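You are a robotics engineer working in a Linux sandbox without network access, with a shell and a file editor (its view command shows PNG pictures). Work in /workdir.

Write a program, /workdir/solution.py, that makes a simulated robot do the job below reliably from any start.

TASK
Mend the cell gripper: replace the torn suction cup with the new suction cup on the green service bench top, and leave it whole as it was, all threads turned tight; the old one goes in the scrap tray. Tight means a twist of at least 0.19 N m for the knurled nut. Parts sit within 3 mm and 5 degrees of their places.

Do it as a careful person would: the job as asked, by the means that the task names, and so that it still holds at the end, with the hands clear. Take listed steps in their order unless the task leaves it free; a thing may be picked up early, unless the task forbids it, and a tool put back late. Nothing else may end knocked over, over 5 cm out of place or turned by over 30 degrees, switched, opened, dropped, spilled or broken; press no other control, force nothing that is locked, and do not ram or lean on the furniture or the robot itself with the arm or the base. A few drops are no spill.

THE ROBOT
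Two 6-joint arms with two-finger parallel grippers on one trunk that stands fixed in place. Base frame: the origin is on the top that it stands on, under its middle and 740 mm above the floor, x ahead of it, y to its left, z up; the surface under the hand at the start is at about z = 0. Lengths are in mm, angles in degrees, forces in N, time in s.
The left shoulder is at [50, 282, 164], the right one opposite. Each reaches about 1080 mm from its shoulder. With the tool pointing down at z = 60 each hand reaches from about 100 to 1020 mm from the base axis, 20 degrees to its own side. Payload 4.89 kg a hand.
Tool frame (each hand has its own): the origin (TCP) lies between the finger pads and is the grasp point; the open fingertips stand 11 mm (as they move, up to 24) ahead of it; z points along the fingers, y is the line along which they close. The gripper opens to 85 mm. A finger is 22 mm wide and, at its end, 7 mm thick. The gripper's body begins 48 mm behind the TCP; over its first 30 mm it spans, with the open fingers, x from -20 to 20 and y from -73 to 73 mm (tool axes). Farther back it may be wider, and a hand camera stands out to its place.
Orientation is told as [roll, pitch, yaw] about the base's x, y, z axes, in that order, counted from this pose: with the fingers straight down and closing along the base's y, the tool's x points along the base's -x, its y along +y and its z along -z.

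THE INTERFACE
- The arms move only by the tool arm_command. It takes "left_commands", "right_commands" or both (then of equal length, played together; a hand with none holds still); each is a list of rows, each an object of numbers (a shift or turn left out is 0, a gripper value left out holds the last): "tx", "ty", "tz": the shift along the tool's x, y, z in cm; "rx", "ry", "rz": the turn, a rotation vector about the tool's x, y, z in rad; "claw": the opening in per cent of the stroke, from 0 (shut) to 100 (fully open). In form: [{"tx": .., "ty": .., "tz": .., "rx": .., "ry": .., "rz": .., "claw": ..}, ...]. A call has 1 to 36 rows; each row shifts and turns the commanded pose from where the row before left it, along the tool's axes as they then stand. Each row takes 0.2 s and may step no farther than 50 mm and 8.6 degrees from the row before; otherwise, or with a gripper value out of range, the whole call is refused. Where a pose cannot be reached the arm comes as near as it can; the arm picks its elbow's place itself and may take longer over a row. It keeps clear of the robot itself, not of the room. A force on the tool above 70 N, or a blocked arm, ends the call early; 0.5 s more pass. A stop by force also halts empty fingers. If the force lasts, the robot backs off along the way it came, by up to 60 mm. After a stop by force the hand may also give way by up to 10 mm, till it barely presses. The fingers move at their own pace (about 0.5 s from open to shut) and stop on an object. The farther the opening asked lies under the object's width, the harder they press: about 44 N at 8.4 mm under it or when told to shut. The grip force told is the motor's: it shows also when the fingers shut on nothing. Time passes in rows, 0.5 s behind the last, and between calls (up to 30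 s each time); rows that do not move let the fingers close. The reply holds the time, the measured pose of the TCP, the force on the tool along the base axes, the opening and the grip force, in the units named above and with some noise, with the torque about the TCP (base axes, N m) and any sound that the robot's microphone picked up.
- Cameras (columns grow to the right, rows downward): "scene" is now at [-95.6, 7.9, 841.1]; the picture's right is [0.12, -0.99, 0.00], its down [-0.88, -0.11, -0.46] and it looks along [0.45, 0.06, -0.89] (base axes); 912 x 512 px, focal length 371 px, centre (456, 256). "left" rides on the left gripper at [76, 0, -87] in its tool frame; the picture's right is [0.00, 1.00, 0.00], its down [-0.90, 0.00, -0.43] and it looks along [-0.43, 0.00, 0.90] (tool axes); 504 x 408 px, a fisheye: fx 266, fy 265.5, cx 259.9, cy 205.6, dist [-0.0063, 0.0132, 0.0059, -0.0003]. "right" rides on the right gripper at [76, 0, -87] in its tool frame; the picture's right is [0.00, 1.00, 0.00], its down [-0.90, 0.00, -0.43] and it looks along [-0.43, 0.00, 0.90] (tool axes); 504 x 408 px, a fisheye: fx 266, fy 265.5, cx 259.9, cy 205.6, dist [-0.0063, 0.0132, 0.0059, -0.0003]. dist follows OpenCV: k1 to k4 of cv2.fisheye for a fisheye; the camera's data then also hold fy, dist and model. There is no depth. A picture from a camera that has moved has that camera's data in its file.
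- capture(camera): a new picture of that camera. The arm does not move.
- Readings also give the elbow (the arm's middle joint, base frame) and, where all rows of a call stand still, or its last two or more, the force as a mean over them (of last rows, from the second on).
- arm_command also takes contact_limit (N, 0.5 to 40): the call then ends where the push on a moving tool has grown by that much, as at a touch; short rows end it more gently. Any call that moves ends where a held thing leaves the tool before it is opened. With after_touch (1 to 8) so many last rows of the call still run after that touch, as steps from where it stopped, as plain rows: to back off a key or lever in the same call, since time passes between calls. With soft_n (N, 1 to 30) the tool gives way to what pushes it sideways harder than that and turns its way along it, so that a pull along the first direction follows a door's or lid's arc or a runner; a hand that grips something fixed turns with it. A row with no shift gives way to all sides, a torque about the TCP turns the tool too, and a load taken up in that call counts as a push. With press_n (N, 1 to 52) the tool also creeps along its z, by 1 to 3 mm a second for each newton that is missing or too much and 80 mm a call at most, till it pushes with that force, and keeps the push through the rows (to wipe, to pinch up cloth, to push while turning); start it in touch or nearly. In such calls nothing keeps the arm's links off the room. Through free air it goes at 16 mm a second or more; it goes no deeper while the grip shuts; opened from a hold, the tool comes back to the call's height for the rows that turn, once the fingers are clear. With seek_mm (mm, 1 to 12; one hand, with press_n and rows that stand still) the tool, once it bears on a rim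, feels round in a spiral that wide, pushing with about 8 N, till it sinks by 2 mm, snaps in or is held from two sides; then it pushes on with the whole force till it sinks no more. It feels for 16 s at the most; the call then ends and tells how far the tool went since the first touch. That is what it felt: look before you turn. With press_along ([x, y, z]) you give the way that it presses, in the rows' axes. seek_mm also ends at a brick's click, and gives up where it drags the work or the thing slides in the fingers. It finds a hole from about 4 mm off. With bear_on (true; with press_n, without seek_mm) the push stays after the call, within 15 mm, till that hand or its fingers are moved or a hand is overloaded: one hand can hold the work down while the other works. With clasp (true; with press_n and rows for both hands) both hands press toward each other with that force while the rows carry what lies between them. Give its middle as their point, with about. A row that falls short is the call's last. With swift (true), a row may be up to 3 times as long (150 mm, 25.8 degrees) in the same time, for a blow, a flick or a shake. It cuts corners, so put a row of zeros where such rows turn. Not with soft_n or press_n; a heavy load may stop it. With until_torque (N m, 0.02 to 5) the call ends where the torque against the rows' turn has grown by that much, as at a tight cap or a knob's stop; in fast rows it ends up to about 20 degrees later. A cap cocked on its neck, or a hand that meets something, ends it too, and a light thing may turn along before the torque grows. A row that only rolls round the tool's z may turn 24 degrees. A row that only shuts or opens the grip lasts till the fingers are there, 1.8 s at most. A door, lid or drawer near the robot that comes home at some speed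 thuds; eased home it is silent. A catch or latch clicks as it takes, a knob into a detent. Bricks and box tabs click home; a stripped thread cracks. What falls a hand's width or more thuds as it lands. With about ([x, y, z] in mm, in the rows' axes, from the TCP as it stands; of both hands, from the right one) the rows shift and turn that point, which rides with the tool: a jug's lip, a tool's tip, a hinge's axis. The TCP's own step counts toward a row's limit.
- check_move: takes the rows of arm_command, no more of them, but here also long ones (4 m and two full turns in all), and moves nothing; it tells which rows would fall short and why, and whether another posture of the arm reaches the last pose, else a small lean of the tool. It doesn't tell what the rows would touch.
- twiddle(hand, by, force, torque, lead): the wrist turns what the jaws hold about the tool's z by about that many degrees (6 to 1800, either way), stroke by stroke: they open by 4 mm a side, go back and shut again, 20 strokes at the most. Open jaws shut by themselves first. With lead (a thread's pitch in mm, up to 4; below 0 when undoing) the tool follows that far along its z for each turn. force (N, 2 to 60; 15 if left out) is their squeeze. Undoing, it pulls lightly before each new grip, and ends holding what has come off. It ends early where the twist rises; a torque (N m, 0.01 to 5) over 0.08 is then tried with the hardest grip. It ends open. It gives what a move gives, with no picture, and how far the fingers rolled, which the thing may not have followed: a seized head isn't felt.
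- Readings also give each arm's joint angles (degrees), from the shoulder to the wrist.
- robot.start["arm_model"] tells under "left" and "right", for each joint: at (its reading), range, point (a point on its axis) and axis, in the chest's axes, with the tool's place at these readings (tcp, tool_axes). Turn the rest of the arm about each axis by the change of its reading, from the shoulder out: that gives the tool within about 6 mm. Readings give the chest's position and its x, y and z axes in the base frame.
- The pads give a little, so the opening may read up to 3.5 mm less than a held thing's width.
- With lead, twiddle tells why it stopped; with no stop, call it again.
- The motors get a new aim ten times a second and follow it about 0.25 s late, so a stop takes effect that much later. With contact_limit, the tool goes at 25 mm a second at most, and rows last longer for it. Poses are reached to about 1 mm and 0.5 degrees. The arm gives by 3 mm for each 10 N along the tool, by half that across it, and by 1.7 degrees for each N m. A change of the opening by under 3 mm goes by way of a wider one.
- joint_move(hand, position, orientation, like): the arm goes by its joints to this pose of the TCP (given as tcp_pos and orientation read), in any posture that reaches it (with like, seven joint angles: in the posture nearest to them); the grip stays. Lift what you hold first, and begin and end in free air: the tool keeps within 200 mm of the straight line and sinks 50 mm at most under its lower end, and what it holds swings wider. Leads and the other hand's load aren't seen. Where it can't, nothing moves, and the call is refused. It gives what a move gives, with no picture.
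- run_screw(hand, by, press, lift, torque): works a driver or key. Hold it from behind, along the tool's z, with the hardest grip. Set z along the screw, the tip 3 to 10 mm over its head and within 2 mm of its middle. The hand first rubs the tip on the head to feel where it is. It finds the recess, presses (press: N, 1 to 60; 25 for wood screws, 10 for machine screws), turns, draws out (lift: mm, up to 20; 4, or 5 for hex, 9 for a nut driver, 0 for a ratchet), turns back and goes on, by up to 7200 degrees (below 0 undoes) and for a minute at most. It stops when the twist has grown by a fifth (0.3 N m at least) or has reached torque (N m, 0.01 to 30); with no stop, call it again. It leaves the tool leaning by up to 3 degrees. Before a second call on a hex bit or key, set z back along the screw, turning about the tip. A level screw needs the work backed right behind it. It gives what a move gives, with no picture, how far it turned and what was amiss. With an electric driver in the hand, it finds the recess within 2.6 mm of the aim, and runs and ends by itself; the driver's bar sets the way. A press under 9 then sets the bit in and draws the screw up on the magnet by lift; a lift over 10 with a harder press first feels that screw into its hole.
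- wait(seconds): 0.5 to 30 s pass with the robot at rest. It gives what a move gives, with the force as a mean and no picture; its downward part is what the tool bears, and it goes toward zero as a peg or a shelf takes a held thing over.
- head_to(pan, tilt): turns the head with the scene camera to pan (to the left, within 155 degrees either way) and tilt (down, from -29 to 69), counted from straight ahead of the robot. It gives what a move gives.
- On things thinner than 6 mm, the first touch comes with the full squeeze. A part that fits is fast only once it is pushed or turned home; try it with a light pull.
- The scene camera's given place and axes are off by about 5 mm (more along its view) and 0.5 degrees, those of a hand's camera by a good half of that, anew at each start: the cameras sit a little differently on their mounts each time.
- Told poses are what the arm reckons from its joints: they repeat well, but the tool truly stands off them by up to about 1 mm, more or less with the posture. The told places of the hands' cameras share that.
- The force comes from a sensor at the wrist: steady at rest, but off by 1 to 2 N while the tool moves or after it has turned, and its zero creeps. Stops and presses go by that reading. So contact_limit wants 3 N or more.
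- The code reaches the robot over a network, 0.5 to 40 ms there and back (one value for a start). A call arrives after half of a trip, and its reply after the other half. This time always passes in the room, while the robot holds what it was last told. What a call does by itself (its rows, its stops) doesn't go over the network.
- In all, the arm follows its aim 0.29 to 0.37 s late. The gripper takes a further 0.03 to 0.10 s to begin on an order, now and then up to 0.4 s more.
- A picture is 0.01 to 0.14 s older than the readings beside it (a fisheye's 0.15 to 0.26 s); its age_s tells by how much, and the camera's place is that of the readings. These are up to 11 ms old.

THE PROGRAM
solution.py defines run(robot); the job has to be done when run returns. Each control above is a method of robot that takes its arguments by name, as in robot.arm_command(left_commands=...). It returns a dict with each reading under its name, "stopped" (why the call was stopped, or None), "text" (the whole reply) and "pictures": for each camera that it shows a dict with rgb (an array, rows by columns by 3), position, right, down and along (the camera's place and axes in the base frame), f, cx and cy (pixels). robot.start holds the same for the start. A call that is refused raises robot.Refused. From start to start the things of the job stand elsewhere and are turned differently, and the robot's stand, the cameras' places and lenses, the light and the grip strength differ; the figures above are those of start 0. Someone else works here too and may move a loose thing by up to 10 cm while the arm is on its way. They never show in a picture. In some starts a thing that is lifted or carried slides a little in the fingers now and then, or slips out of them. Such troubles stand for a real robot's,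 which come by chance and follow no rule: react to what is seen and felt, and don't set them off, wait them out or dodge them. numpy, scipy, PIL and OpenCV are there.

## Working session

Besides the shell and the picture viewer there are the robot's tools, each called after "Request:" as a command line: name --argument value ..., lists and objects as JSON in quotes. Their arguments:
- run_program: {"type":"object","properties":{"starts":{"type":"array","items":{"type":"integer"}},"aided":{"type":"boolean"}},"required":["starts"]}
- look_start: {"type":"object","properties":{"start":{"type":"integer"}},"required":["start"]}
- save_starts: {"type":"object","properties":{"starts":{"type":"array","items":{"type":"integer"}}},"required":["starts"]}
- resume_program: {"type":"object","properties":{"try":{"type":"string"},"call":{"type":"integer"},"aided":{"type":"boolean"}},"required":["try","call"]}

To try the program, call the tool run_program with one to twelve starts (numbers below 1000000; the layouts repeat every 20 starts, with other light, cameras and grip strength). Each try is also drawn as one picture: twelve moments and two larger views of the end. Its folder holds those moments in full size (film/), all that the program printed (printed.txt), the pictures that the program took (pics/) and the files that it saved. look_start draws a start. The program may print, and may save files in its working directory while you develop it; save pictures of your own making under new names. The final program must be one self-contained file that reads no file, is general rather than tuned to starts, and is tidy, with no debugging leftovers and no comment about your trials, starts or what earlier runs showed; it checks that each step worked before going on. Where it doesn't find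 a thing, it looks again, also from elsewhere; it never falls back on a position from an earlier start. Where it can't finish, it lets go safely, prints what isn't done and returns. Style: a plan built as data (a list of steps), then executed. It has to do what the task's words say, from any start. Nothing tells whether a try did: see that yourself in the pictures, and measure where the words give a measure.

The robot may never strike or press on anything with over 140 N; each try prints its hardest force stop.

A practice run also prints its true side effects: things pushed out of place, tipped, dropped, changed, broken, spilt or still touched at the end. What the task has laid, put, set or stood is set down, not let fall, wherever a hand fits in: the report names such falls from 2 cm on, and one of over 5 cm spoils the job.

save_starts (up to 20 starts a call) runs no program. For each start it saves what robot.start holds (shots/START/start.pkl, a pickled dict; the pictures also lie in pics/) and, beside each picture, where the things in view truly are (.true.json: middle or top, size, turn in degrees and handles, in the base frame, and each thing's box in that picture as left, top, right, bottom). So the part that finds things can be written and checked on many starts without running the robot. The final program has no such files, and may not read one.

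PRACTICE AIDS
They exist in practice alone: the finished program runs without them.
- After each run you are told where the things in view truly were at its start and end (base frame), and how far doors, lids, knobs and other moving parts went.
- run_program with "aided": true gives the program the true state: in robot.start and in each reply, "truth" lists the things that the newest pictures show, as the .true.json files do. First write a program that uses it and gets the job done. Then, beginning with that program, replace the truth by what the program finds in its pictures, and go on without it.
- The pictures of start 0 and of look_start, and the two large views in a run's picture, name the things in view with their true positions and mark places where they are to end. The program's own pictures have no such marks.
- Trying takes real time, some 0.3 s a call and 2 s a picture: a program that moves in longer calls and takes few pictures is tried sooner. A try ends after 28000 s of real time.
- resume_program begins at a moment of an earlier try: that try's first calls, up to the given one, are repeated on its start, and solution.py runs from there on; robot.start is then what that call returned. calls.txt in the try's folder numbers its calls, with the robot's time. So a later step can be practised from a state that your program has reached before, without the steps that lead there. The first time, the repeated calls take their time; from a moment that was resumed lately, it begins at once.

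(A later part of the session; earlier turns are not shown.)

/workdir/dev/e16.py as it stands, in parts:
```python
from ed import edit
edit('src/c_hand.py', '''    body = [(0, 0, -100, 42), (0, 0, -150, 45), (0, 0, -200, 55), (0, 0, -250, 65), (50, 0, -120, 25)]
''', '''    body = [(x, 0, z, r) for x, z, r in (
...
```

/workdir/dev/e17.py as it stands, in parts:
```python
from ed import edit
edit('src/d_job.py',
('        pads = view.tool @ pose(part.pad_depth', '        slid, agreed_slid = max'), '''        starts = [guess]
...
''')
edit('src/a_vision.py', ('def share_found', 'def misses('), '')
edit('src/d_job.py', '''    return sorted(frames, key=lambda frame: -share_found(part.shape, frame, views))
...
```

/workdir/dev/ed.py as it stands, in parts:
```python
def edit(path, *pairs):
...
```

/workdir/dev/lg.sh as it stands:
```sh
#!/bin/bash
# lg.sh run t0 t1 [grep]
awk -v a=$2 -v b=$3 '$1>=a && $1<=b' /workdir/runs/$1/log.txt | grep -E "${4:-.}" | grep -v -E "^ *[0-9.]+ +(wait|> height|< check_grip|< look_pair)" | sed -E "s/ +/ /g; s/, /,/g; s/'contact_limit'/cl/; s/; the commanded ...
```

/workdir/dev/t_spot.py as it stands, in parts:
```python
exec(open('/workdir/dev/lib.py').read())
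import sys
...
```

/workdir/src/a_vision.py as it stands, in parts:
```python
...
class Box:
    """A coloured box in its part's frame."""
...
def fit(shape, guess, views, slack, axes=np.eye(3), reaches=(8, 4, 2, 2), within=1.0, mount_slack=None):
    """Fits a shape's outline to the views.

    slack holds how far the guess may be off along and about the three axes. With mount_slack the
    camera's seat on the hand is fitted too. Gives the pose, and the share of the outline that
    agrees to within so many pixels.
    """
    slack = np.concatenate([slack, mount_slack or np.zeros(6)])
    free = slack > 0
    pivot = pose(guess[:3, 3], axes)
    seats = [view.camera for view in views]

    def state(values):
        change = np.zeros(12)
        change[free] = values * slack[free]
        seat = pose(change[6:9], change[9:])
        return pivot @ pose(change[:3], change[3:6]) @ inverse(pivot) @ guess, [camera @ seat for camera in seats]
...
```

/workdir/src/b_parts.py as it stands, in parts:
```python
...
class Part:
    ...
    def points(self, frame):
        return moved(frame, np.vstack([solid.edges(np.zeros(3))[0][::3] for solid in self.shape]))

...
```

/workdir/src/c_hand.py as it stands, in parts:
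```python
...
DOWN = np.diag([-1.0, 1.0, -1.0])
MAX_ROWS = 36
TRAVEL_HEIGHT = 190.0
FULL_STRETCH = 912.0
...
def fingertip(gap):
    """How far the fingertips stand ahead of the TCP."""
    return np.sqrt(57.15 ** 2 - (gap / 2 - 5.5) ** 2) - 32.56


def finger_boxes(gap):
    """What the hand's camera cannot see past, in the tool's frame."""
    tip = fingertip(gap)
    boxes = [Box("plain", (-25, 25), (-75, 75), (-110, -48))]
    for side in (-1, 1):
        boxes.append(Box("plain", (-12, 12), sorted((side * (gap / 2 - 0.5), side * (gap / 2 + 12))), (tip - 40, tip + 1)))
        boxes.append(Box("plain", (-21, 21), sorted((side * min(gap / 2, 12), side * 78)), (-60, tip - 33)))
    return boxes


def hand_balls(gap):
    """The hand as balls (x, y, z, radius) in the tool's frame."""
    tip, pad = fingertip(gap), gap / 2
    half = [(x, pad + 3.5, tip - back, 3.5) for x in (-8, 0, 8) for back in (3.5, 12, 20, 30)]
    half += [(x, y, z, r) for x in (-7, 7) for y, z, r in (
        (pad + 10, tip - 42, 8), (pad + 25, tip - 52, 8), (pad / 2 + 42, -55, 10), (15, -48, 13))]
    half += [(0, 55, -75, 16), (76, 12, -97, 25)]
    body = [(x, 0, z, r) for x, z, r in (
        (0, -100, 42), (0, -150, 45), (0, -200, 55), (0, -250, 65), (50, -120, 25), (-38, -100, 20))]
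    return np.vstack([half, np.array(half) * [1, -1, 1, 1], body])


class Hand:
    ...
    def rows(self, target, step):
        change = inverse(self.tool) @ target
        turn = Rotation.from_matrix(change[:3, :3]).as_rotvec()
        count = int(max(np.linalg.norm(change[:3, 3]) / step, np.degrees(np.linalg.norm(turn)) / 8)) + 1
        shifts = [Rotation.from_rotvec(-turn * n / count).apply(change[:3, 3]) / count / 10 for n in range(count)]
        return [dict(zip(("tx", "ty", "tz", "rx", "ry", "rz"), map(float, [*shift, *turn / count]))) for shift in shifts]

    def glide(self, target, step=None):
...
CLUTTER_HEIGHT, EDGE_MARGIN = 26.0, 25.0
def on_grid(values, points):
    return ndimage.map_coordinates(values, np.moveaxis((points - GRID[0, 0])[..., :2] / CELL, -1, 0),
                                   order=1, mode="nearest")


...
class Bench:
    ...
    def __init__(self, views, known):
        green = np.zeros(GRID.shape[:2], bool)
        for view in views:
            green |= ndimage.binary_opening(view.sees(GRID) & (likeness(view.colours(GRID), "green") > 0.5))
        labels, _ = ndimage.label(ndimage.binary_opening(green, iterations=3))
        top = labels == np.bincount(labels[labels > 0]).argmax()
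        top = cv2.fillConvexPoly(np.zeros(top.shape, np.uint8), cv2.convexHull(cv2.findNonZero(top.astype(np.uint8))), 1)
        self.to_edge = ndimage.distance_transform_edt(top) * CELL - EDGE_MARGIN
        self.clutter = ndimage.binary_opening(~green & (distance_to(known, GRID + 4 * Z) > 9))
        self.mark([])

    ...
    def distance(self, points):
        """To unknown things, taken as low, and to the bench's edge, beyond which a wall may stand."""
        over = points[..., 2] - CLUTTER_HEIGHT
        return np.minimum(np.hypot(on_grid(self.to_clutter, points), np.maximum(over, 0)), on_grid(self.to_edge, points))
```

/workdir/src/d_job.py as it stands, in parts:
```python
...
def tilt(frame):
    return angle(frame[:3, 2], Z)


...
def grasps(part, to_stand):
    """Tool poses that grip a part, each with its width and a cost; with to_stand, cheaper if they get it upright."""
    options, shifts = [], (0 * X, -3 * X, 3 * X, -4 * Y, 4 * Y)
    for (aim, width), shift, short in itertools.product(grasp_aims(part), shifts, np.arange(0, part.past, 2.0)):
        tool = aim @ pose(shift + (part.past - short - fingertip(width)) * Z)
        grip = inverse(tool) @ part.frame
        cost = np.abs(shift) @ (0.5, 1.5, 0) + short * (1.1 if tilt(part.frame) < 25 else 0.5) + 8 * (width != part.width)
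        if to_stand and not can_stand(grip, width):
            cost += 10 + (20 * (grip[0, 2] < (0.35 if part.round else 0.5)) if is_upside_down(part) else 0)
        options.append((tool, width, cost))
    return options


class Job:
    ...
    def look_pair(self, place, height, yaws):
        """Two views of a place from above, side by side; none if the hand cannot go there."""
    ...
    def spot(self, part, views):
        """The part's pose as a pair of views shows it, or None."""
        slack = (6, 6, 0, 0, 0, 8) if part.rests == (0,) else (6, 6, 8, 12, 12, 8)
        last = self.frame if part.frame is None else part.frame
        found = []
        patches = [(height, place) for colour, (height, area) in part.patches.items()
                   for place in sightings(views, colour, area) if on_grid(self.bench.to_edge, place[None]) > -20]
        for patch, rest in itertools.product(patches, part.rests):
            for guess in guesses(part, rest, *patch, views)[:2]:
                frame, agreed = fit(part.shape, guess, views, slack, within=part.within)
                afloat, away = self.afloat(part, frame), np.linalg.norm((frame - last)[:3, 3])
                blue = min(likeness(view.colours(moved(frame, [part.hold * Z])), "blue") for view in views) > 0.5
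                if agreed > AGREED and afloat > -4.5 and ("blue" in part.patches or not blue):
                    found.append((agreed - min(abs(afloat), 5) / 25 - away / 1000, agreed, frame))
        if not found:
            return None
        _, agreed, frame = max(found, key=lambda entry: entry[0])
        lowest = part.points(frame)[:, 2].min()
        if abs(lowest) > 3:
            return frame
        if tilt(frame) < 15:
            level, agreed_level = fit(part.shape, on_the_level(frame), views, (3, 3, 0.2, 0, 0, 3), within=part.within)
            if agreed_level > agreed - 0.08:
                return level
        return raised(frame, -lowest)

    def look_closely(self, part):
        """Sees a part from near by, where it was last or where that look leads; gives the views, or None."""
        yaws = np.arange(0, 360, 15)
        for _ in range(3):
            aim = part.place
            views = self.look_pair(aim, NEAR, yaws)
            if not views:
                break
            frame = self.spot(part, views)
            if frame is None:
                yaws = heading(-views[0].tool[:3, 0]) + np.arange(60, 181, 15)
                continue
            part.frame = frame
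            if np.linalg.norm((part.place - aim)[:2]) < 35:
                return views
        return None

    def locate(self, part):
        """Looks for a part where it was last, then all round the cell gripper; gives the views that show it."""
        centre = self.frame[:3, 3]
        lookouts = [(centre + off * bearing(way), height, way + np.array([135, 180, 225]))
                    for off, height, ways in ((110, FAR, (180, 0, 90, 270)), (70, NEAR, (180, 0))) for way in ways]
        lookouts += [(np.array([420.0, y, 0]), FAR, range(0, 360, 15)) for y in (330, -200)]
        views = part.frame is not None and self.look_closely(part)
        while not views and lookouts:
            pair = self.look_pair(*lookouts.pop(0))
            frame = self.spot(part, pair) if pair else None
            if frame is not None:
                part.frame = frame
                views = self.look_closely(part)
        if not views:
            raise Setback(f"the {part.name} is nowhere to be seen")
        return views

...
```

```bash
cd /workdir && cat > /tmp/e.py <<'EOF'
import sys; sys.path.insert(0, '/workdir/dev')
from ed import edit
edit('src/a_vision.py',
'''    slack = np.concatenate([slack, mount_slack or np.zeros(6)])
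''', '''    if not views:
        return guess, 0.0
    slack = np.concatenate([slack, mount_slack or np.zeros(6)])
''')
edit('src/c_hand.py',
'''    tip = fingertip(gap)
    boxes = [Box("plain", (-25, 25), (-75, 75), (-110, -48))]
    for side in (-1, 1):
        boxes.append(Box("plain", (-12, 12), sorted((side * (gap / 2 - 0.5), side * (gap / 2 + 12))), (tip - 40, tip + 1)))
        boxes.append(Box("plain", (-21, 21), sorted((side * min(gap / 2, 12), side * 78)), (-60, tip - 33)))
''', '''    tip, pad = fingertip(gap), gap / 2
    boxes = [Box("plain", (-25, 25), (-75, 75), (-110, -48))]
    for side in (-1, 1):
        boxes.append(Box("plain", (-12, 12), sorted((side * (pad - 0.5), side * (pad + 12))), (tip - 40, tip + 1)))
        boxes.append(Box("plain", (-21, 21), sorted((side * min(pad, 12), side * 78)), (-60, tip - 33)))
''',
'''        return [dict(zip(("tx", "ty", "tz", "rx", "ry", "rz"), map(float, [*shift, *turn / count]))) for shift in shifts]
''', '''        return [dict(zip(ROW_KEYS, map(float, [*shift, *turn / count]))) for shift in shifts]
''',
'''MAX_ROWS = 36
''', '''ROW_KEYS = ("tx", "ty", "tz", "rx", "ry", "rz")
MAX_ROWS = 36
''',
'''        top = labels == np.bincount(labels[labels > 0]).argmax()
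        top = cv2.fillConvexPoly(np.zeros(top.shape, np.uint8), cv2.convexHull(cv2.findNonZero(top.astype(np.uint8))), 1)
''', '''        top = (labels == np.bincount(labels[labels > 0]).argmax()).astype(np.uint8)
        top = cv2.fillConvexPoly(np.zeros_like(top), cv2.convexHull(cv2.findNonZero(top)), 1)
''',
'''        over = points[..., 2] - CLUTTER_HEIGHT
        return np.minimum(np.hypot(on_grid(self.to_clutter, points), np.maximum(over, 0)), on_grid(self.to_edge, points))
''', '''        over = np.maximum(points[..., 2] - CLUTTER_HEIGHT, 0)
        return np.minimum(np.hypot(on_grid(self.to_clutter, points), over), on_grid(self.to_edge, points))
''')
edit('src/d_job.py',
'''    options, shifts = [], (0 * X, -3 * X, 3 * X, -4 * Y, 4 * Y)
''', '''    options, shifts = [], (0 * X, -3 * X, 3 * X, -4 * Y, 4 * Y)
    stands = tilt(part.frame) < 25
''',
'(1.1 if tilt(part.frame) < 25 else 0.5)', '(1.1 if stands else 0.5)',
'''        slack = (6, 6, 0, 0, 0, 8) if part.rests''', '''        if not views:
            return None
        slack = (6, 6, 0, 0, 0, 8) if part.rests''',
'''            pair = self.look_pair(*lookouts.pop(0))
            frame = self.spot(part, pair) if pair else None
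''', '''            frame = self.spot(part, self.look_pair(*lookouts.pop(0)))
''')
EOF
python3 /tmp/e.py && dev/mk.sh && awk 'length>120 {print FILENAME": "FNR": "length": "$0}' src/*.py
```

```text
1485 solution.py
src/d_job.py: 293: 121:         shift = max(shifts, key=lambda shift: min(distance_to([(self.frame, [BLOCK, *TUBES])], way_up + shift).min(), 3))
```

Request:
run_program --starts '[200,201,202,203,204,205,206,207,236,235,234,232]' --aided true

```text
start 200: the program ran to its end; ended at 541 s after 406 calls; force stops 0; side effects: none; picture: runs/034_start200/film.png
truly, at the start (base frame, mm): suction cup middle [368.0, 59.0, 90.0], turned -90.0 degrees; suction cup middle [368.0, 80.0, 90.0], turned -90.0 degrees; suction cup middle [263.0, -11.0, 26.0], turned -177.0 degrees; suction cup middle [368.0, -37.0, 90.0], turned -90.0 degrees; retaining plate middle [368.0, 21.0, 98.0], turned -90.0 degrees; knurled nut middle [368.0, 21.0, 115.0], turned -90.0 degrees; torn suction cup middle [368.0, -17.0, 90.0], turned -90.0 degrees; grip scrap top [379.0, -137.0, 4.0], turned -99.0 degrees; scrap tray middle [379.0, -137.0, 18.0], turned -99.0 degrees
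truly, at the end (base frame, mm): suction cup middle [368.0, 59.0, 90.0], turned -90.0 degrees; suction cup middle [368.0, 79.0, 90.0], turned -90.0 degrees; suction cup middle [368.0, -17.0, 90.0], turned -177.0 degrees; suction cup middle [368.0, -38.0, 90.0], turned -90.0 degrees; retaining plate middle [368.0, 22.0, 98.0], turned -90.0 degrees; knurled nut middle [368.0, 21.0, 115.0], turned -112.0 degrees; torn suction cup middle [379.0, -138.0, 30.0], turned -89.0 degrees; grip scrap top [379.0, -137.0, 4.0], turned -99.0 degrees; scrap tray middle [379.0, -137.0, 18.0], turned -99.0 degrees
The cell gripper is mended.

start 201: the program ran to its end; ended at 547 s after 407 calls; force stops 0; side effects: none; picture: runs/034_start201/film.png
truly, at the start (base frame, mm): suction cup middle [318.0, 9.0, 90.0], turned -90.0 degrees; suction cup middle [318.0, 30.0, 90.0], turned -90.0 degrees; suction cup middle [419.0, 74.0, 26.0], turned 137.0 degrees; suction cup middle [318.0, -87.0, 90.0], turned -90.0 degrees; retaining plate middle [318.0, -29.0, 98.0], turned -90.0 degrees; knurled nut middle [318.0, -29.0, 115.0], turned -90.0 degrees; torn suction cup middle [318.0, -67.0, 90.0], turned -90.0 degrees; grip scrap top [358.0, -178.0, 4.0], turned 106.0 degrees; scrap tray middle [358.0, -178.0, 18.0], turned 106.0 degrees
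truly, at the end (base frame, mm): suction cup middle [318.0, 9.0, 90.0], turned -90.0 degrees; suction cup middle [318.0, 30.0, 90.0], turned -90.0 degrees; suction cup middle [318.0, -67.0, 90.0], turned 106.0 degrees; suction cup middle [318.0, -88.0, 90.0], turned -90.0 degrees; retaining plate middle [317.0, -28.0, 98.0], turned -90.0 degrees; knurled nut middle [318.0, -29.0, 115.0], turned -129.0 degrees; torn suction cup middle [360.0, -179.0, 30.0], turned -85.0 degrees; grip scrap top [358.0, -178.0, 4.0], turned 106.0 degrees; scrap tray middle [358.0, -178.0, 18.0], turned 106.0 degrees
The cell gripper is mended.

start 202: the program ran to its end; ended at 575 s after 416 calls; force stops 0; side effects: none; picture: runs/034_start202/film.png
truly, at the start (base frame, mm): suction cup middle [268.0, 9.0, 90.0], turned -90.0 degrees; suction cup middle [268.0, 30.0, 90.0], turned -90.0 degrees; suction cup middle [306.0, 134.0, 26.0], turned 30.0 degrees; suction cup middle [268.0, -87.0, 90.0], turned -90.0 degrees; retaining plate middle [268.0, -29.0, 98.0], turned -90.0 degrees; knurled nut middle [268.0, -29.0, 115.0], turned -90.0 degrees; torn suction cup middle [268.0, -67.0, 90.0], turned -90.0 degrees; grip scrap top [267.0, -185.0, 4.0], turned 17.0 degrees; scrap tray middle [267.0, -185.0, 18.0], turned 17.0 degrees
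truly, at the end (base frame, mm): suction cup middle [268.0, 9.0, 90.0], turned -90.0 degrees; suction cup middle [268.0, 30.0, 90.0], turned -90.0 degrees; suction cup middle [268.0, -67.0, 90.0], turned -41.0 degrees; suction cup middle [268.0, -88.0, 90.0], turned -90.0 degrees; retaining plate middle [269.0, -30.0, 98.0], turned -90.0 degrees; knurled nut middle [268.0, -29.0, 115.0], turned -163.0 degrees; torn suction cup middle [268.0, -186.0, 30.0], turned -93.0 degrees; grip scrap top [267.0, -185.0, 4.0], turned 17.0 degrees; scrap tray middle [267.0, -185.0, 18.0], turned 17.0 degrees
The cell gripper is mended.

start 203: the program ran to its end; ended at 524 s after 394 calls; force stops 0; side effects: none; picture: runs/034_start203/film.png
truly, at the start (base frame, mm): suction cup middle [318.0, 59.0, 90.0], turned -90.0 degrees; suction cup middle [318.0, 80.0, 90.0], turned -90.0 degrees; suction cup middle [448.0, 38.0, 26.0], turned 108.0 degrees; suction cup middle [318.0, -37.0, 90.0], turned -90.0 degrees; retaining plate middle [318.0, 21.0, 98.0], turned -90.0 degrees; knurled nut middle [318.0, 21.0, 115.0], turned -90.0 degrees; torn suction cup middle [318.0, -17.0, 90.0], turned -90.0 degrees; grip scrap top [318.0, -169.0, 4.0], turned -90.0 degrees; scrap tray middle [318.0, -169.0, 18.0], turned -90.0 degrees
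truly, at the end (base frame, mm): suction cup middle [318.0, 59.0, 90.0], turned -90.0 degrees; suction cup middle [318.0, 79.0, 90.0], turned -90.0 degrees; suction cup middle [318.0, -18.0, 90.0], turned 78.0 degrees; suction cup middle [318.0, -38.0, 90.0], turned -90.0 degrees; retaining plate middle [319.0, 21.0, 98.0], turned -90.0 degrees; knurled nut middle [318.0, 21.0, 115.0], turned -137.0 degrees; torn suction cup middle [318.0, -169.0, 30.0], turned -100.0 degrees; grip scrap top [319.0, -169.0, 4.0], turned -90.0 degrees; scrap tray middle [319.0, -169.0, 18.0], turned -90.0 degrees
The cell gripper is mended.

start 204: the program ran to its end; ended at 568 s after 405 calls; force stops 0; side effects: none; picture: runs/034_start204/film.png
truly, at the start (base frame, mm): suction cup middle [368.0, 59.0, 90.0], turned -90.0 degrees; suction cup middle [368.0, 80.0, 90.0], turned -90.0 degrees; suction cup middle [282.0, 74.0, 26.0], turned 27.0 degrees; suction cup middle [368.0, -37.0, 90.0], turned -90.0 degrees; retaining plate middle [368.0, 21.0, 98.0], turned -90.0 degrees; knurled nut middle [368.0, 21.0, 115.0], turned -90.0 degrees; torn suction cup middle [368.0, -17.0, 90.0], turned -90.0 degrees; grip scrap top [326.0, -102.0, 4.0], turned 180.0 degrees; scrap tray middle [326.0, -102.0, 18.0], turned 180.0 degrees; battery cell middle [354.0, 511.0, 37.0], turned 107.0 degrees; battery cell middle [354.0, 543.0, 37.0], turned 40.0 degrees
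truly, at the end (base frame, mm): suction cup middle [368.0, 59.0, 90.0], turned -90.0 degrees; suction cup middle [368.0, 79.0, 90.0], turned -90.0 degrees; suction cup middle [368.0, -17.0, 90.0], turned 59.0 degrees; suction cup middle [368.0, -38.0, 90.0], turned -90.0 degrees; retaining plate middle [369.0, 20.0, 98.0], turned -90.0 degrees; knurled nut middle [368.0, 21.0, 115.0], turned -138.0 degrees; torn suction cup middle [327.0, -103.0, 30.0], turned -110.0 degrees; grip scrap top [326.0, -102.0, 4.0], turned 180.0 degrees; scrap tray middle [326.0, -102.0, 18.0], turned 180.0 degrees
The cell gripper is mended.

start 205: the program ran to its end; ended at 528 s after 411 calls; force stops 0; side effects: none; picture: runs/034_start205/film.png
truly, at the start (base frame, mm): suction cup middle [368.0, 59.0, 90.0], turned -90.0 degrees; suction cup middle [368.0, 80.0, 90.0], turned -90.0 degrees; suction cup middle [218.0, 79.0, 26.0], turned -66.0 degrees; suction cup middle [368.0, -37.0, 90.0], turned -90.0 degrees; retaining plate middle [368.0, 21.0, 98.0], turned -90.0 degrees; knurled nut middle [368.0, 21.0, 115.0], turned -90.0 degrees; torn suction cup middle [368.0, -17.0, 90.0], turned -90.0 degrees; grip scrap top [317.0, -115.0, 4.0], turned 153.0 degrees; scrap tray middle [317.0, -115.0, 18.0], turned 153.0 degrees; battery cell middle [354.0, 511.0, 37.0], turned 107.0 degrees
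truly, at the end (base frame, mm): suction cup middle [368.0, 59.0, 90.0], turned -90.0 degrees; suction cup middle [368.0, 80.0, 90.0], turned -90.0 degrees; suction cup middle [368.0, -16.0, 90.0], turned -76.0 degrees; suction cup middle [368.0, -38.0, 90.0], turned -90.0 degrees; retaining plate middle [368.0, 21.0, 98.0], turned -90.0 degrees; knurled nut middle [368.0, 21.0, 115.0], turned -137.0 degrees; torn suction cup middle [317.0, -116.0, 30.0], turned -97.0 degrees; grip scrap top [317.0, -115.0, 4.0], turned 153.0 degrees; scrap tray middle [317.0, -115.0, 18.0], turned 153.0 degrees
The cell gripper is mended.

start 206: the program ran to its end; ended at 547 s after 405 calls; force stops 0; side effects: none; picture: runs/034_start206/film.png
truly, at the start (base frame, mm): suction cup middle [318.0, 59.0, 90.0], turned -90.0 degrees; suction cup middle [318.0, 80.0, 90.0], turned -90.0 degrees; suction cup middle [254.0, 25.0, 26.0], turned -126.0 degrees; suction cup middle [318.0, -37.0, 90.0], turned -90.0 degrees; retaining plate middle [318.0, 21.0, 98.0], turned -90.0 degrees; knurled nut middle [318.0, 21.0, 115.0], turned -90.0 degrees; torn suction cup middle [318.0, -17.0, 90.0], turned -90.0 degrees; grip scrap top [308.0, -126.0, 4.0], turned -14.0 degrees; scrap tray middle [308.0, -126.0, 18.0], turned -14.0 degrees
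truly, at the end (base frame, mm): suction cup middle [318.0, 59.0, 90.0], turned -90.0 degrees; suction cup middle [318.0, 80.0, 90.0], turned -90.0 degrees; suction cup middle [318.0, -17.0, 90.0], turned -66.0 degrees; suction cup middle [318.0, -38.0, 90.0], turned -90.0 degrees; retaining plate middle [318.0, 21.0, 98.0], turned -90.0 degrees; knurled nut middle [318.0, 21.0, 115.0], turned -128.0 degrees; torn suction cup middle [308.0, -127.0, 30.0], turned -104.0 degrees; grip scrap top [308.0, -126.0, 4.0], turned -14.0 degrees; scrap tray middle [308.0, -126.0, 18.0], turned -14.0 degrees
The cell gripper is mended.

start 207: the program ran to its end; ended at 302 s after 221 calls; force stops 0; side effects: grip plate is still touched; picture: runs/034_start207/film.png
truly, at the start (base frame, mm): suction cup middle [268.0, 59.0, 90.0], turned -90.0 degrees; suction cup middle [268.0, 80.0, 90.0], turned -90.0 degrees; suction cup middle [184.0, 142.0, 26.0], turned -42.0 degrees; suction cup middle [268.0, -37.0, 90.0], turned -90.0 degrees; retaining plate middle [268.0, 21.0, 98.0], turned -90.0 degrees; knurled nut middle [268.0, 21.0, 115.0], turned -90.0 degrees; torn suction cup middle [268.0, -17.0, 90.0], turned -90.0 degrees; grip scrap top [268.0, -169.0, 4.0], turned -90.0 degrees; scrap tray middle [268.0, -169.0, 18.0], turned -90.0 degrees
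truly, at the end (base frame, mm): suction cup middle [268.0, 59.0, 90.0], turned -90.0 degrees; suction cup middle [268.0, 79.0, 90.0], turned -90.0 degrees; suction cup middle [268.0, -18.0, 90.0], turned -73.0 degrees; suction cup middle [268.0, -38.0, 90.0], turned -90.0 degrees; retaining plate middle [129.0, 37.0, 18.0], turned -163.0 degrees; knurled nut middle [408.0, -53.0, 8.0], turned -46.0 degrees; torn suction cup middle [269.0, -170.0, 30.0], turned -100.0 degrees; grip scrap top [268.0, -169.0, 4.0], turned -90.0 degrees; scrap tray middle [268.0, -169.0, 18.0], turned -90.0 degrees
set the retaining plate aside: the plate slipped out of the fingers
put the retaining plate back: there is no room for the hand
put the retaining plate back: there is no room for the hand
put the retaining plate back: there is no room for the hand
put the retaining plate back: there is no room for the hand
put the retaining plate back: there is no room for the hand
put the retaining plate back: there is no room for the hand
put the retaining plate back: there is no room for the hand
put the retaining plate back: there is no room for the hand
put the retaining plate back: there is no room for the hand
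put the retaining plate back: there is no room for the hand
draw the hand clear: there is no room for the hand
draw the hand clear: there is no room for the hand
draw the hand clear: there is no room for the hand
draw the hand clear: there is no room for the hand
draw the hand clear: there is no room for the hand
draw the hand clear: there is no room for the hand
draw the hand clear: there is no room for the hand
draw the hand clear: there is no room for the hand
draw the hand clear: there is no room for the hand
draw the hand clear: there is no room for the hand
Not done: put the retaining plate back; set the nut on its stud; turn the nut tight; check the finished work

start 236: the program ran to its end; ended at 561 s after 411 calls; force stops 0; side effects: none; picture: runs/034_start236/film.png
truly, at the start (base frame, mm): suction cup middle [418.0, -41.0, 90.0], turned -90.0 degrees; suction cup middle [418.0, -20.0, 90.0], turned -90.0 degrees; suction cup middle [479.0, -10.0, 26.0], turned 81.0 degrees; suction cup middle [418.0, -137.0, 90.0], turned -90.0 degrees; retaining plate middle [418.0, -79.0, 98.0], turned -90.0 degrees; knurled nut middle [418.0, -79.0, 115.0], turned -90.0 degrees; torn suction cup middle [418.0, -117.0, 90.0], turned -90.0 degrees; grip scrap top [418.0, -269.0, 4.0], turned -90.0 degrees; scrap tray middle [418.0, -269.0, 18.0], turned -90.0 degrees
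truly, at the end (base frame, mm): suction cup middle [418.0, -41.0, 90.0], turned -90.0 degrees; suction cup middle [418.0, -20.0, 90.0], turned -90.0 degrees; suction cup middle [418.0, -116.0, 90.0], turned 101.0 degrees; suction cup middle [418.0, -137.0, 90.0], turned -90.0 degrees; retaining plate middle [419.0, -79.0, 98.0], turned -90.0 degrees; knurled nut middle [418.0, -79.0, 115.0], turned -116.0 degrees; torn suction cup middle [419.0, -269.0, 30.0], turned -100.0 degrees; grip scrap top [418.0, -269.0, 4.0], turned -90.0 degrees; scrap tray middle [418.0, -269.0, 18.0], turned -90.0 degrees
The cell gripper is mended.

start 235: the program ran to its end; ended at 532 s after 416 calls; force stops 0; side effects: none; picture: runs/034_start235/film.png
truly, at the start (base frame, mm): suction cup middle [268.0, 59.0, 90.0], turned -90.0 degrees; suction cup middle [268.0, 80.0, 90.0], turned -90.0 degrees; suction cup middle [165.0, -38.0, 26.0], turned -149.0 degrees; suction cup middle [268.0, -37.0, 90.0], turned -90.0 degrees; retaining plate middle [268.0, 21.0, 98.0], turned -90.0 degrees; knurled nut middle [268.0, 21.0, 115.0], turned -90.0 degrees; torn suction cup middle [268.0, -17.0, 90.0], turned -90.0 degrees; grip scrap top [253.0, -129.0, 4.0], turned 4.0 degrees
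truly, at the end (base frame, mm): suction cup middle [268.0, 59.0, 90.0], turned -90.0 degrees; suction cup middle [268.0, 79.0, 90.0], turned -90.0 degrees; suction cup middle [268.0, -17.0, 90.0], turned 157.0 degrees; suction cup middle [268.0, -37.0, 90.0], turned -90.0 degrees; retaining plate middle [269.0, 21.0, 98.0], turned -90.0 degrees; knurled nut middle [268.0, 21.0, 115.0], turned -106.0 degrees; torn suction cup middle [255.0, -130.0, 30.0], turned -106.0 degrees; grip scrap top [253.0, -129.0, 4.0], turned 4.0 degrees; scrap tray middle [253.0, -129.0, 18.0], turned 4.0 degrees
The cell gripper is mended.

start 234: the program ran to its end; ended at 557 s after 434 calls; force stops 0; side effects: none; picture: runs/034_start234/film.png
truly, at the start (base frame, mm): suction cup middle [318.0, 9.0, 90.0], turned -90.0 degrees; suction cup middle [318.0, 30.0, 90.0], turned -90.0 degrees; suction cup middle [246.0, 88.0, 26.0], turned -140.0 degrees; suction cup middle [318.0, -87.0, 90.0], turned -90.0 degrees; retaining plate middle [318.0, -29.0, 98.0], turned -90.0 degrees; knurled nut middle [318.0, -29.0, 115.0], turned -90.0 degrees; torn suction cup middle [318.0, -67.0, 90.0], turned -90.0 degrees; grip scrap top [361.0, -165.0, 4.0], turned -165.0 degrees; scrap tray middle [361.0, -165.0, 18.0], turned -165.0 degrees
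truly, at the end (base frame, mm): suction cup middle [318.0, 9.0, 90.0], turned -90.0 degrees; suction cup middle [318.0, 30.0, 90.0], turned -90.0 degrees; suction cup middle [318.0, -67.0, 90.0], turned -147.0 degrees; suction cup middle [318.0, -87.0, 90.0], turned -90.0 degrees; retaining plate middle [319.0, -29.0, 98.0], turned -90.0 degrees; knurled nut middle [318.0, -29.0, 115.0], turned -102.0 degrees; torn suction cup middle [363.0, -165.0, 30.0], turned -95.0 degrees; grip scrap top [361.0, -165.0, 4.0], turned -165.0 degrees; scrap tray middle [361.0, -165.0, 18.0], turned -165.0 degrees
put the retaining plate back: the plate is no longer where it was seen
The cell gripper is mended.

start 232: the program ran to its end; ended at 544 s after 416 calls; force stops 0; side effects: none; picture: runs/034_start232/film.png
truly, at the start (base frame, mm): suction cup middle [268.0, 9.0, 90.0], turned -90.0 degrees; suction cup middle [268.0, 30.0, 90.0], turned -90.0 degrees; suction cup middle [369.0, 40.0, 26.0], turned 92.0 degrees; suction cup middle [268.0, -87.0, 90.0], turned -90.0 degrees; retaining plate middle [268.0, -29.0, 98.0], turned -90.0 degrees; knurled nut middle [268.0, -29.0, 115.0], turned -90.0 degrees; torn suction cup middle [268.0, -67.0, 90.0], turned -90.0 degrees; grip scrap top [268.0, -219.0, 4.0], turned -90.0 degrees; scrap tray middle [268.0, -219.0, 18.0], turned -90.0 degrees
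truly, at the end (base frame, mm): suction cup middle [268.0, 9.0, 90.0], turned -90.0 degrees; suction cup middle [268.0, 30.0, 90.0], turned -90.0 degrees; suction cup middle [268.0, -66.0, 90.0], turned 130.0 degrees; suction cup middle [268.0, -87.0, 90.0], turned -90.0 degrees; retaining plate middle [268.0, -29.0, 98.0], turned -90.0 degrees; knurled nut middle [268.0, -29.0, 115.0], turned -110.0 degrees; torn suction cup middle [268.0, -220.0, 30.0], turned -100.0 degrees; grip scrap top [268.0, -219.0, 4.0], turned -90.0 degrees; scrap tray middle [268.0, -219.0, 18.0], turned -90.0 degrees
The cell gripper is mended.
```

```bash
cd /workdir; grep "SAVED" runs/034_start207/log.txt | head -14; W=230 dev/lg.sh 034_start207 160 185 | grep -v "fit [12]" | head -30; echo ....; W=230 dev/lg.sh 034_start207 270 310 | grep -v "fit 2" | head -50
```

```text
   0.0  SAVED 0 clear_idle_hand
   1.8  SAVED 1 find_cell_gripper
   6.1  SAVED 5 measure_cell_gripper
  27.2  SAVED 29 map_bench
  37.1  SAVED 39 unscrew nut
 131.0  SAVED 85 set_aside nut
 148.5  SAVED 95 set_aside plate
 164.6  SAVED 106 set_aside plate
 178.9  SAVED 123 scrap torn cup
 224.9  SAVED 160 seat new cup
 276.8  SAVED 201 seat plate
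 301.6  SAVED 221 seat plate
 301.6  SAVED 221 seat plate
 301.6  SAVED 221 seat plate
 162.0 a 12 {cl: 15} [267.6,21.7,161.4] [0.2,0.0,89.7] [-0.5,0.0,-1.6] [0.01,-0.06,-0.02] 32.1 45.8 
 162.0 GRIP <[ 0.4 -0. 29.4] tilt 179.8 yaw -179.8>
 162.0 > stand_aside . plate
 162.0 > carry . plate . .
 163.5 a 4 [267.4,21.9,229.2] [0.2,0.0,89.7] [-0.6,0.2,-1.3] [-0.03,-0.09,-0.01] 24.3 3.5 
 164.6 a 9 [290.8,31.9,229.0] [0.1,0.0,89.7] [0.0,0.2,-0.6] [-0.02,0.02,0.0] 0.0 36.9 ['stopped in row 3 : the held thing left the tool
 164.6 !! carry Setback('the plate slipped out of the fingers')
 164.6 !! stand_aside Setback('the plate slipped out of the fingers')
 164.6 !! set_aside Setback('the plate slipped out of the fingers')
 164.6 SAVED 106 set_aside plate
 164.6 > set_aside . plate
 164.6 > locate . plate
 164.6 > look_pair . [290.8 31.9 13. ] 160 .
 166.0 a 1 [290.7,31.9,228.9] [0.1,0.0,89.7] [-0.1,0.1,-0.8] [0.0,0.0,-0.01] 85.2 0.1 
 167.0 a 2 [331.4,81.9,189.7] [0.3,0.1,89.7] [-0.2,-0.1,-0.6] [0.02,-0.04,0.01] 85.2 0.1 
 167.8 a 1 [330.4,81.5,160.6] [-0.2,-0.1,90.1] [-0.8,0.1,-0.2] [-0.02,-0.11,0.01] 85.2 0.0 
 168.8 PIC v009 suct [184,142,26] t0 y-42.0; reta [129,35,10] t180 y-163.0; knur [408,-53,8] t0 y-46.0; torn [268,-17,90] t0 y-90.0; scra [268,-169,18] t0 y-90.0
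 170.0 a 2 [251.1,82.4,159.8] [0.0,0.0,90.2] [-0.9,0.1,-0.6] [-0.01,-0.12,0.0] 85.2 0.1 
 171.0 PIC v010 suct [184,142,26] t0 y-42.0; reta [129,35,10] t180 y-163.0; knur [408,-53,8] t0 y-46.0; torn [268,-17,90] t0 y-90.0; scra [268,-169,18] t0 y-90.0
 171.0 > spot . plate [2]
 171.0 < spot <[128.9 37.1 20.3] tilt 177.9 yaw 16.3>
 171.0 > look_pair . [129.3 37.1 7.3] 160 .
 172.6 a 1 [251.1,81.8,189.8] [0.1,0.0,90.1] [-0.2,0.7,-0.3] [-0.11,-0.03,0.01] 85.2 0.0 
 173.8 a 3 [250.9,81.8,189.9] [0.1,0.0,28.9] [-0.1,0.2,-1.5] [-0.07,-0.02,0.06] 85.2 0.0 
 175.0 a 3 [188.0,10.7,190.0] [0.0,0.0,15.4] [-0.5,0.8,-1.1] [-0.17,-0.06,0.06] 85.2 0.1 
 175.8 a 1 [188.5,11.5,160.0] [0.0,0.1,14.9] [-0.6,0.4,-0.9] [-0.12,-0.09,0.08] 85.2 0.0 
 176.8 PIC v011 suct [184,142,26] t0 y-42.0; reta [129,35,10] t180 y-163.0; knur [408,-53,8] t0 y-46.0; torn [268,-17,90] t0 y-90.0; scra [268,-169,18] t0 y-90.0
 177.9 a 2 [166.8,88.8,160.2] [-0.4,0.2,14.9] [0.4,-0.1,-0.8] [-0.05,0.05,0.07] 85.2 0.2 
 178.9 PIC v012 suct [184,142,26] t0 y-42.0; reta [129,35,10] t180 y-163.0; knur [408,-53,8] t0 y-46.0; torn [268,-17,90] t0 y-90.0; scra [268,-169,18] t0 y-90.0
 178.9 > spot . plate [2]
....
 270.5 a 1 [267.0,-17.0,190.3] [-0.3,-0.1,-90.4] [-0.7,0.3,-0.5] [-0.04,-0.09,-0.02] 85.2 0.1 
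 271.9 a 4 [267.1,-16.8,190.1] [-0.3,0.2,-4.4] [-0.7,-0.4,0.2] [0.14,-0.08,-0.09] 85.2 0.0 
 272.9 a 2 [317.8,-19.0,189.9] [0.2,0.4,-0.7] [-1.2,-0.6,-0.1] [0.15,-0.17,-0.08] 85.2 0.1 
 273.7 a 1 [317.0,-18.8,189.4] [-0.2,-0.2,-0.7] [-1.4,-0.6,-0.5] [0.14,-0.18,-0.08] 85.2 0.1 
 274.8 PIC v022 suct [268,-18,90] t0 y-73.0; reta [129,35,10] t180 y-163.0; knur [408,-53,8] t0 y-46.0; torn [269,-170,30] t0 y-100.0; scra [268,-169,18] t0 y-90.0
 275.8 a 2 [316.9,61.4,190.8] [-0.1,-0.2,-0.2] [-0.8,-0.2,0.4] [0.1,-0.12,-0.07] 85.2 0.1 
 276.8 PIC v023 suct [268,-18,90] t0 y-73.0; reta [129,35,10] t180 y-163.0; knur [408,-53,8] t0 y-46.0; torn [269,-170,30] t0 y-100.0; scra [268,-169,18] t0 y-90.0
 276.8 SAVED 201 seat plate
 276.8 > seat . plate
 276.8 > pick . plate
 276.8 > locate . plate
 276.8 > look_pair . [129.1 36.8 7.6] 160 .
 278.5 a 4 [188.0,11.6,190.4] [-0.1,0.1,14.9] [-0.6,-0.3,-0.6] [0.12,-0.07,-0.09] 85.2 0.1 
 279.3 a 1 [187.4,11.3,159.8] [-0.1,0.0,14.9] [-1.4,-0.8,1.2] [0.21,-0.17,-0.09] 85.2 0.1 
 280.4 PIC v024 suct [268,-18,90] t0 y-73.0; reta [129,35,10] t180 y-163.0; knur [408,-53,8] t0 y-46.0; torn [269,-170,30] t0 y-100.0; scra [268,-169,18] t0 y-90.0
 281.4 a 2 [166.7,88.1,159.8] [-0.1,0.1,15.3] [-0.6,-0.9,-0.3] [0.21,-0.08,-0.08] 85.2 0.0 
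 282.4 PIC v025 suct [268,-18,90] t0 y-73.0; reta [129,35,10] t180 y-163.0; knur [408,-53,8] t0 y-46.0; torn [269,-170,30] t0 y-100.0; scra [268,-169,18] t0 y-90.0
 282.4 > spot . plate [2]
 282.4 < spot <[129.3 36.1 20.5] tilt 177.2 yaw 16.7>
 282.4 < locate [2]
 284.9 a 1 [166.8,87.8,159.7] [0.2,0.0,15.3] [-0.8,-0.2,0.4] [0.12,-0.12,-0.09] 44.7 0.0 
 285.7 a 1 [166.6,88.1,190.9] [0.1,0.0,15.3] [-0.6,-0.6,0.1] [0.16,-0.07,-0.1] 44.7 0.1 
 286.9 a 3 [260.8,88.4,190.2] [0.2,0.2,15.3] [-1.2,-0.8,0.9] [0.2,-0.16,-0.1] 44.7 0.1 
 288.9 a 7 [260.6,87.9,190.1] [-0.1,0.0,-145.9] [0.2,-0.2,-0.8] [0.01,0.03,0.03] 44.7 0.3 
 290.1 a 3 [153.8,42.2,190.4] [-2.6,0.5,-163.2] [-0.2,0.1,-0.6] [-0.05,-0.02,0.02] 44.7 0.1 
 290.9 a 1 [152.4,42.9,163.7] [-2.8,-0.4,-163.1] [-0.1,-0.3,-0.7] [0.02,-0.02,0.02] 44.7 0.0 
 295.3 a 5 {cl: 10} [153.6,42.8,69.9] [-2.8,0.1,-163.1] [0.2,-0.4,0.1] [0.04,0.03,0.01] 44.4 0.1 
 296.3 PIC v026 suct [268,-18,90] t0 y-73.0; reta [129,35,10] t180 y-163.0; knur [408,-53,8] t0 y-46.0; torn [269,-170,30] t0 y-100.0; scra [268,-169,18] t0 y-90.0
 296.3 fit 1 (2,2,0,0,0,1) (<[127.7 36.3 20.5] tilt 177.2 yaw 16.9>,1)
 298.4 a 7 {cl: 6.0} [152.5,43.1,39.3] [-2.8,0.1,-163.1] [-0.3,0.1,-0.1] [0.0,-0.03,0.0] 44.4 0.0 
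 299.6 a 3 {cl: 6.0} [151.3,42.6,33.8] [-2.8,0.1,-163.1] [0.2,0.2,0.3] [-0.02,0.01,0.01] 44.4 0.0 
 300.6 a 1 [151.3,42.6,34.1] [-2.7,0.0,-163.1] [0.8,0.1,0.8] [-0.08,0.07,0.02] 32.1 46.1 
 301.6 a 2 {cl: 15} [151.3,43.0,41.8] [-2.8,0.0,-163.2] [-0.2,0.1,-1.4] [-0.01,-0.06,-0.03] 32.1 45.2 
 301.6 > draw_out . plate
 301.6 GRIP <[-24.5 0. 13.6] tilt 0.3 yaw 0.1>
 301.6 > stand_aside . plate
 301.6 > swing_down . plate . .
 301.6 !! swing_down Setback('there is no room for the hand')
 301.6 !! stand_aside Setback('there is no room for the hand')
 301.6 !! seat Setback('there is no room for the hand')
 301.6 SAVED 221 seat plate
 301.6 > seat . plate
 301.6 > stand_aside . plate
 301.6 > swing_down . plate . .
 301.6 !! swing_down Setback('there is no room for the hand')
 301.6 !! stand_aside Setback('there is no room for the hand')
 301.6 !! seat Setback('there is no room for the hand')
 301.6 SAVED 221 seat plate
 301.6 > seat . plate
 301.6 > stand_aside . plate
```

View /workdir/runs/034_start207/film.png

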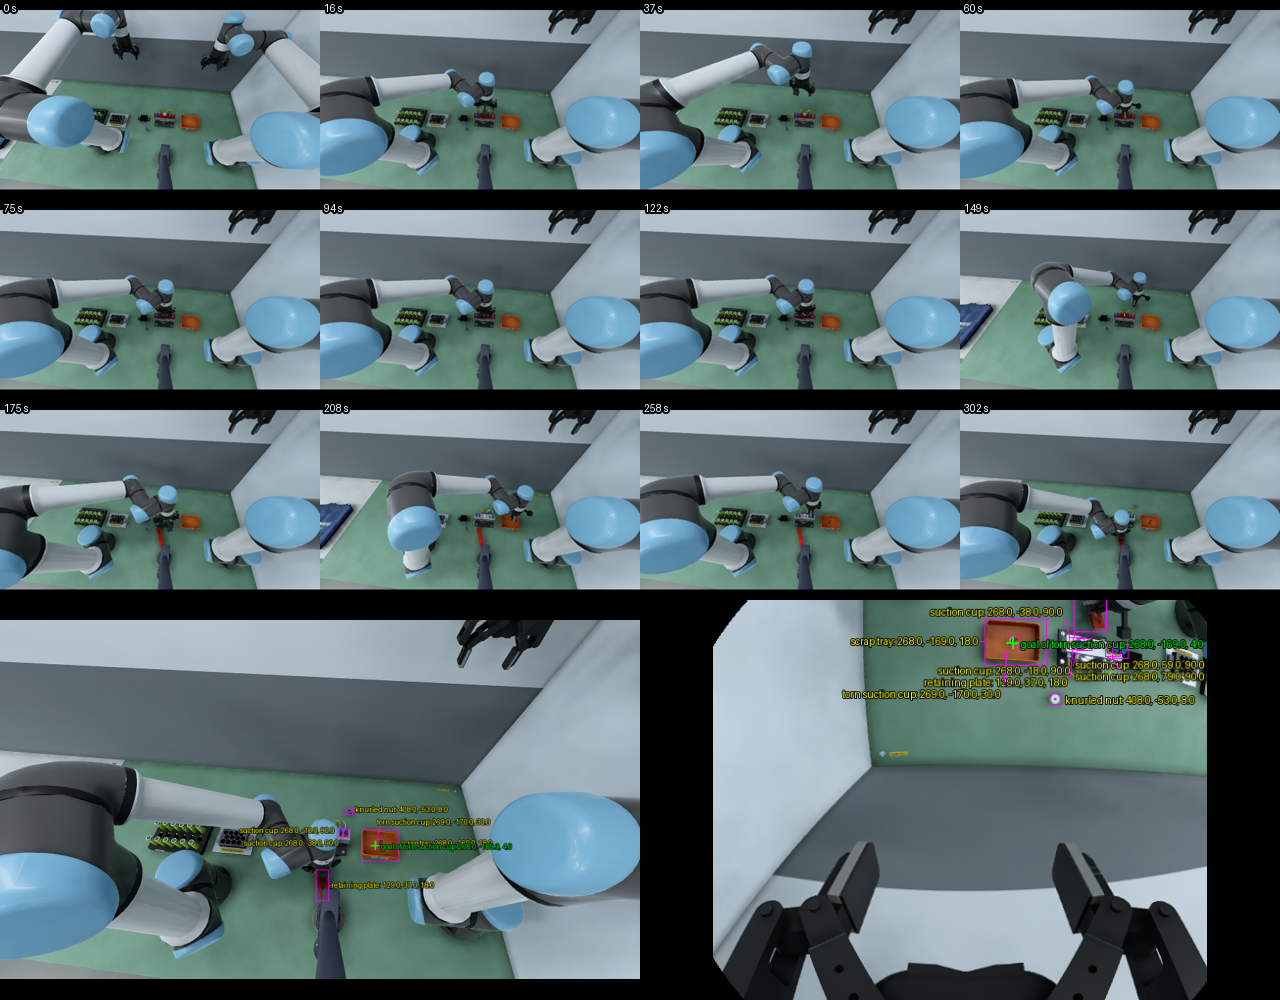

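```bash
cd /workdir && sed -i "s|loadjob(os.path.basename(run), call\[0\])|loadjob(os.path.basename(run) + '/job%s.pkl' % call[0])|" dev/t_mc.py && time NP=2 timeout 560 python3 dev/t_mc.py "range(160)" 2>&1 | cut -c1-200
```

```text
10 032_start218 plate 180 there is no room for the hand [ 88. -82.  10.] 63  ['stand']
11 032_start219 plate 180 there is no room for the hand [157. 188.  10.] 94  ['stand']
14 034_start202 plate 180 there is no room for the hand [265.  88.  10.] -67  []
33 034_start201 plate 90 there is no room for the hand [-109.  -31.   20.] -72 intray ['nudge plate']
45 032_start213 plate 0 there is no room for the hand [-18. -85.  10.] -170  []
56 034_start204 plate 0 there is no room for the hand [ 40. -88.  10.] -5  []
69 032_start217 nut 180 there is no room for the hand [ 34. -71.   8.] -139  []
70 032_start218 nut 180 the nut does not come to stand upright [-101.    8.    8.] 26  ['stand', '[ 240. -120.]', 'stand', '[ 240. -120.]', 'stand', '[ 240. -120.]', 'stand', '[ 240. -120.]']
74 034_start202 nut 180 the nut does not come to stand upright [-87.  22.   8.] 99  ['stand', '[148. -99.]', 'stand', '[148. -99.]', 'stand', '[148. -99.]', 'stand', '[148. -99.]']
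77 034_start205 nut 180 the nut does not come to stand upright [ 65. 161.   8.] 51  ['stand', '[198.  75.]', 'stand', '[197.  76.]', 'stand', '[195.  77.]', 'stand', '[120.  44.]']
105 032_start213 nut 42 there is no room for the hand [126.   7.  10.] -55  []
106 032_start214 nut 42 there is no room for the hand [ 35. -87.  10.] -45  []
108 032_start216 nut 42 the nut does not come to stand upright [   7. -292.   10.] -47  ['stand', '[595.  24.]', 'stand', '[594.  23.]', 'stand', '[594.  22.]', 'stand', '[594.  21.]']
113 034_start201 nut 42 the nut does not come to stand upright [  54. -158.   10.] -38  ['stand', '[474.  23.]', 'stand', '[474.  22.]', 'stand', '[474.  21.]', 'stand', '[504.  20.]']
123 032_start211 new cup 94 the new cup does not come to stand upright [-37.  99.   9.] -11  ['stand', '[251.  -5.]', 'stand', '[231.  -3.]', 'stand', '[227.  -5.]', 'stand', '[208.  21.]']
124 032_start212 new cup 94 the new cup does not come to stand upright [ 80. 120.   9.] -111  ['stand', '[168.  58.]', 'stand', '[166.  54.]', 'stand', '[168.  57.]', 'stand', '[169.  61.]']
125 032_start213 new cup 94 there is no room for the hand [-270.  252.    9.] 50  []
126 032_start214 new cup 94 there is no room for the hand [-134.  -91.   13.] -155 intray ['stand']
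134 034_start202 new cup 94 the new cup does not come to stand upright [  -3. -106.    9.] 106  ['stand', '[413. 134.]', 'stand', '[387. 155.]', 'stand', '[366. 159.]', 'stand', '[363. 179.]']
135 034_start203 new cup 94 the new cup does not come to stand upright [  57. -175.    9.] -31  ['stand', '[460. 109.]', 'stand', '[434. 130.]', 'stand', '[408. 150.]', 'stand', '[382. 145.]']
136 034_start204 new cup 94 the new cup does not come to stand upright [-158.   -4.   13.] -48 intray ['stand', '[ 432. -120.]', 'stand', '[ 431. -124.]', 'stand', '[ 432. -120.]', 'stand', '[ 431. -1
144 032_start212 new cup 80 there is no room for the hand [ 18. -71.  10.] -63  []
148 032_start216 new cup 80 there is no room for the hand [-81. -19.  10.] 176  []
149 032_start217 new cup 80 the new cup does not come to stand upright [ -47. -101.   10.] -18  ['stand', '[ 433. -112.]', 'stand', '[ 436. -108.]', 'stand', '[ 433. -112.]', 'stand', '[ 436. -108.]']
151 032_start219 new cup 80 the new cup does not come to stand upright [-114.  198.   10.] 166  ['stand', '[145. -93.]', 'stand', '[146. -98.]', 'stand', '[145. -93.]', 'stand', '[146. -98.]']
156 034_start204 new cup 80 the new cup does not come to stand upright [165. -62.  10.] -11  ['stand', '[430. 189.]', 'stand', '[455. 184.]', 'stand', '[484. 172.]', 'stand', '[504. 212.]']
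157 034_start205 new cup 80 there is no room for the hand [-103.  -20.   14.] 52 intray ['stand']
('new cup', 80, False) 6
('new cup', 80, True) 14
('new cup', 94, False) 7
('new cup', 94, True) 13
('nut', 0, True) 19
('nut', 42, False) 4
('nut', 42, True) 15
('nut', 180, False) 4
('nut', 180, True) 15
('plate', 0, False) 2
('plate', 0, True) 18
('plate', 90, False) 1
('plate', 90, True) 19
('plate', 180, False) 3
('plate', 180, True) 17
real	5m51.825s
user	10m33.328s
sys	0m50.310s
```

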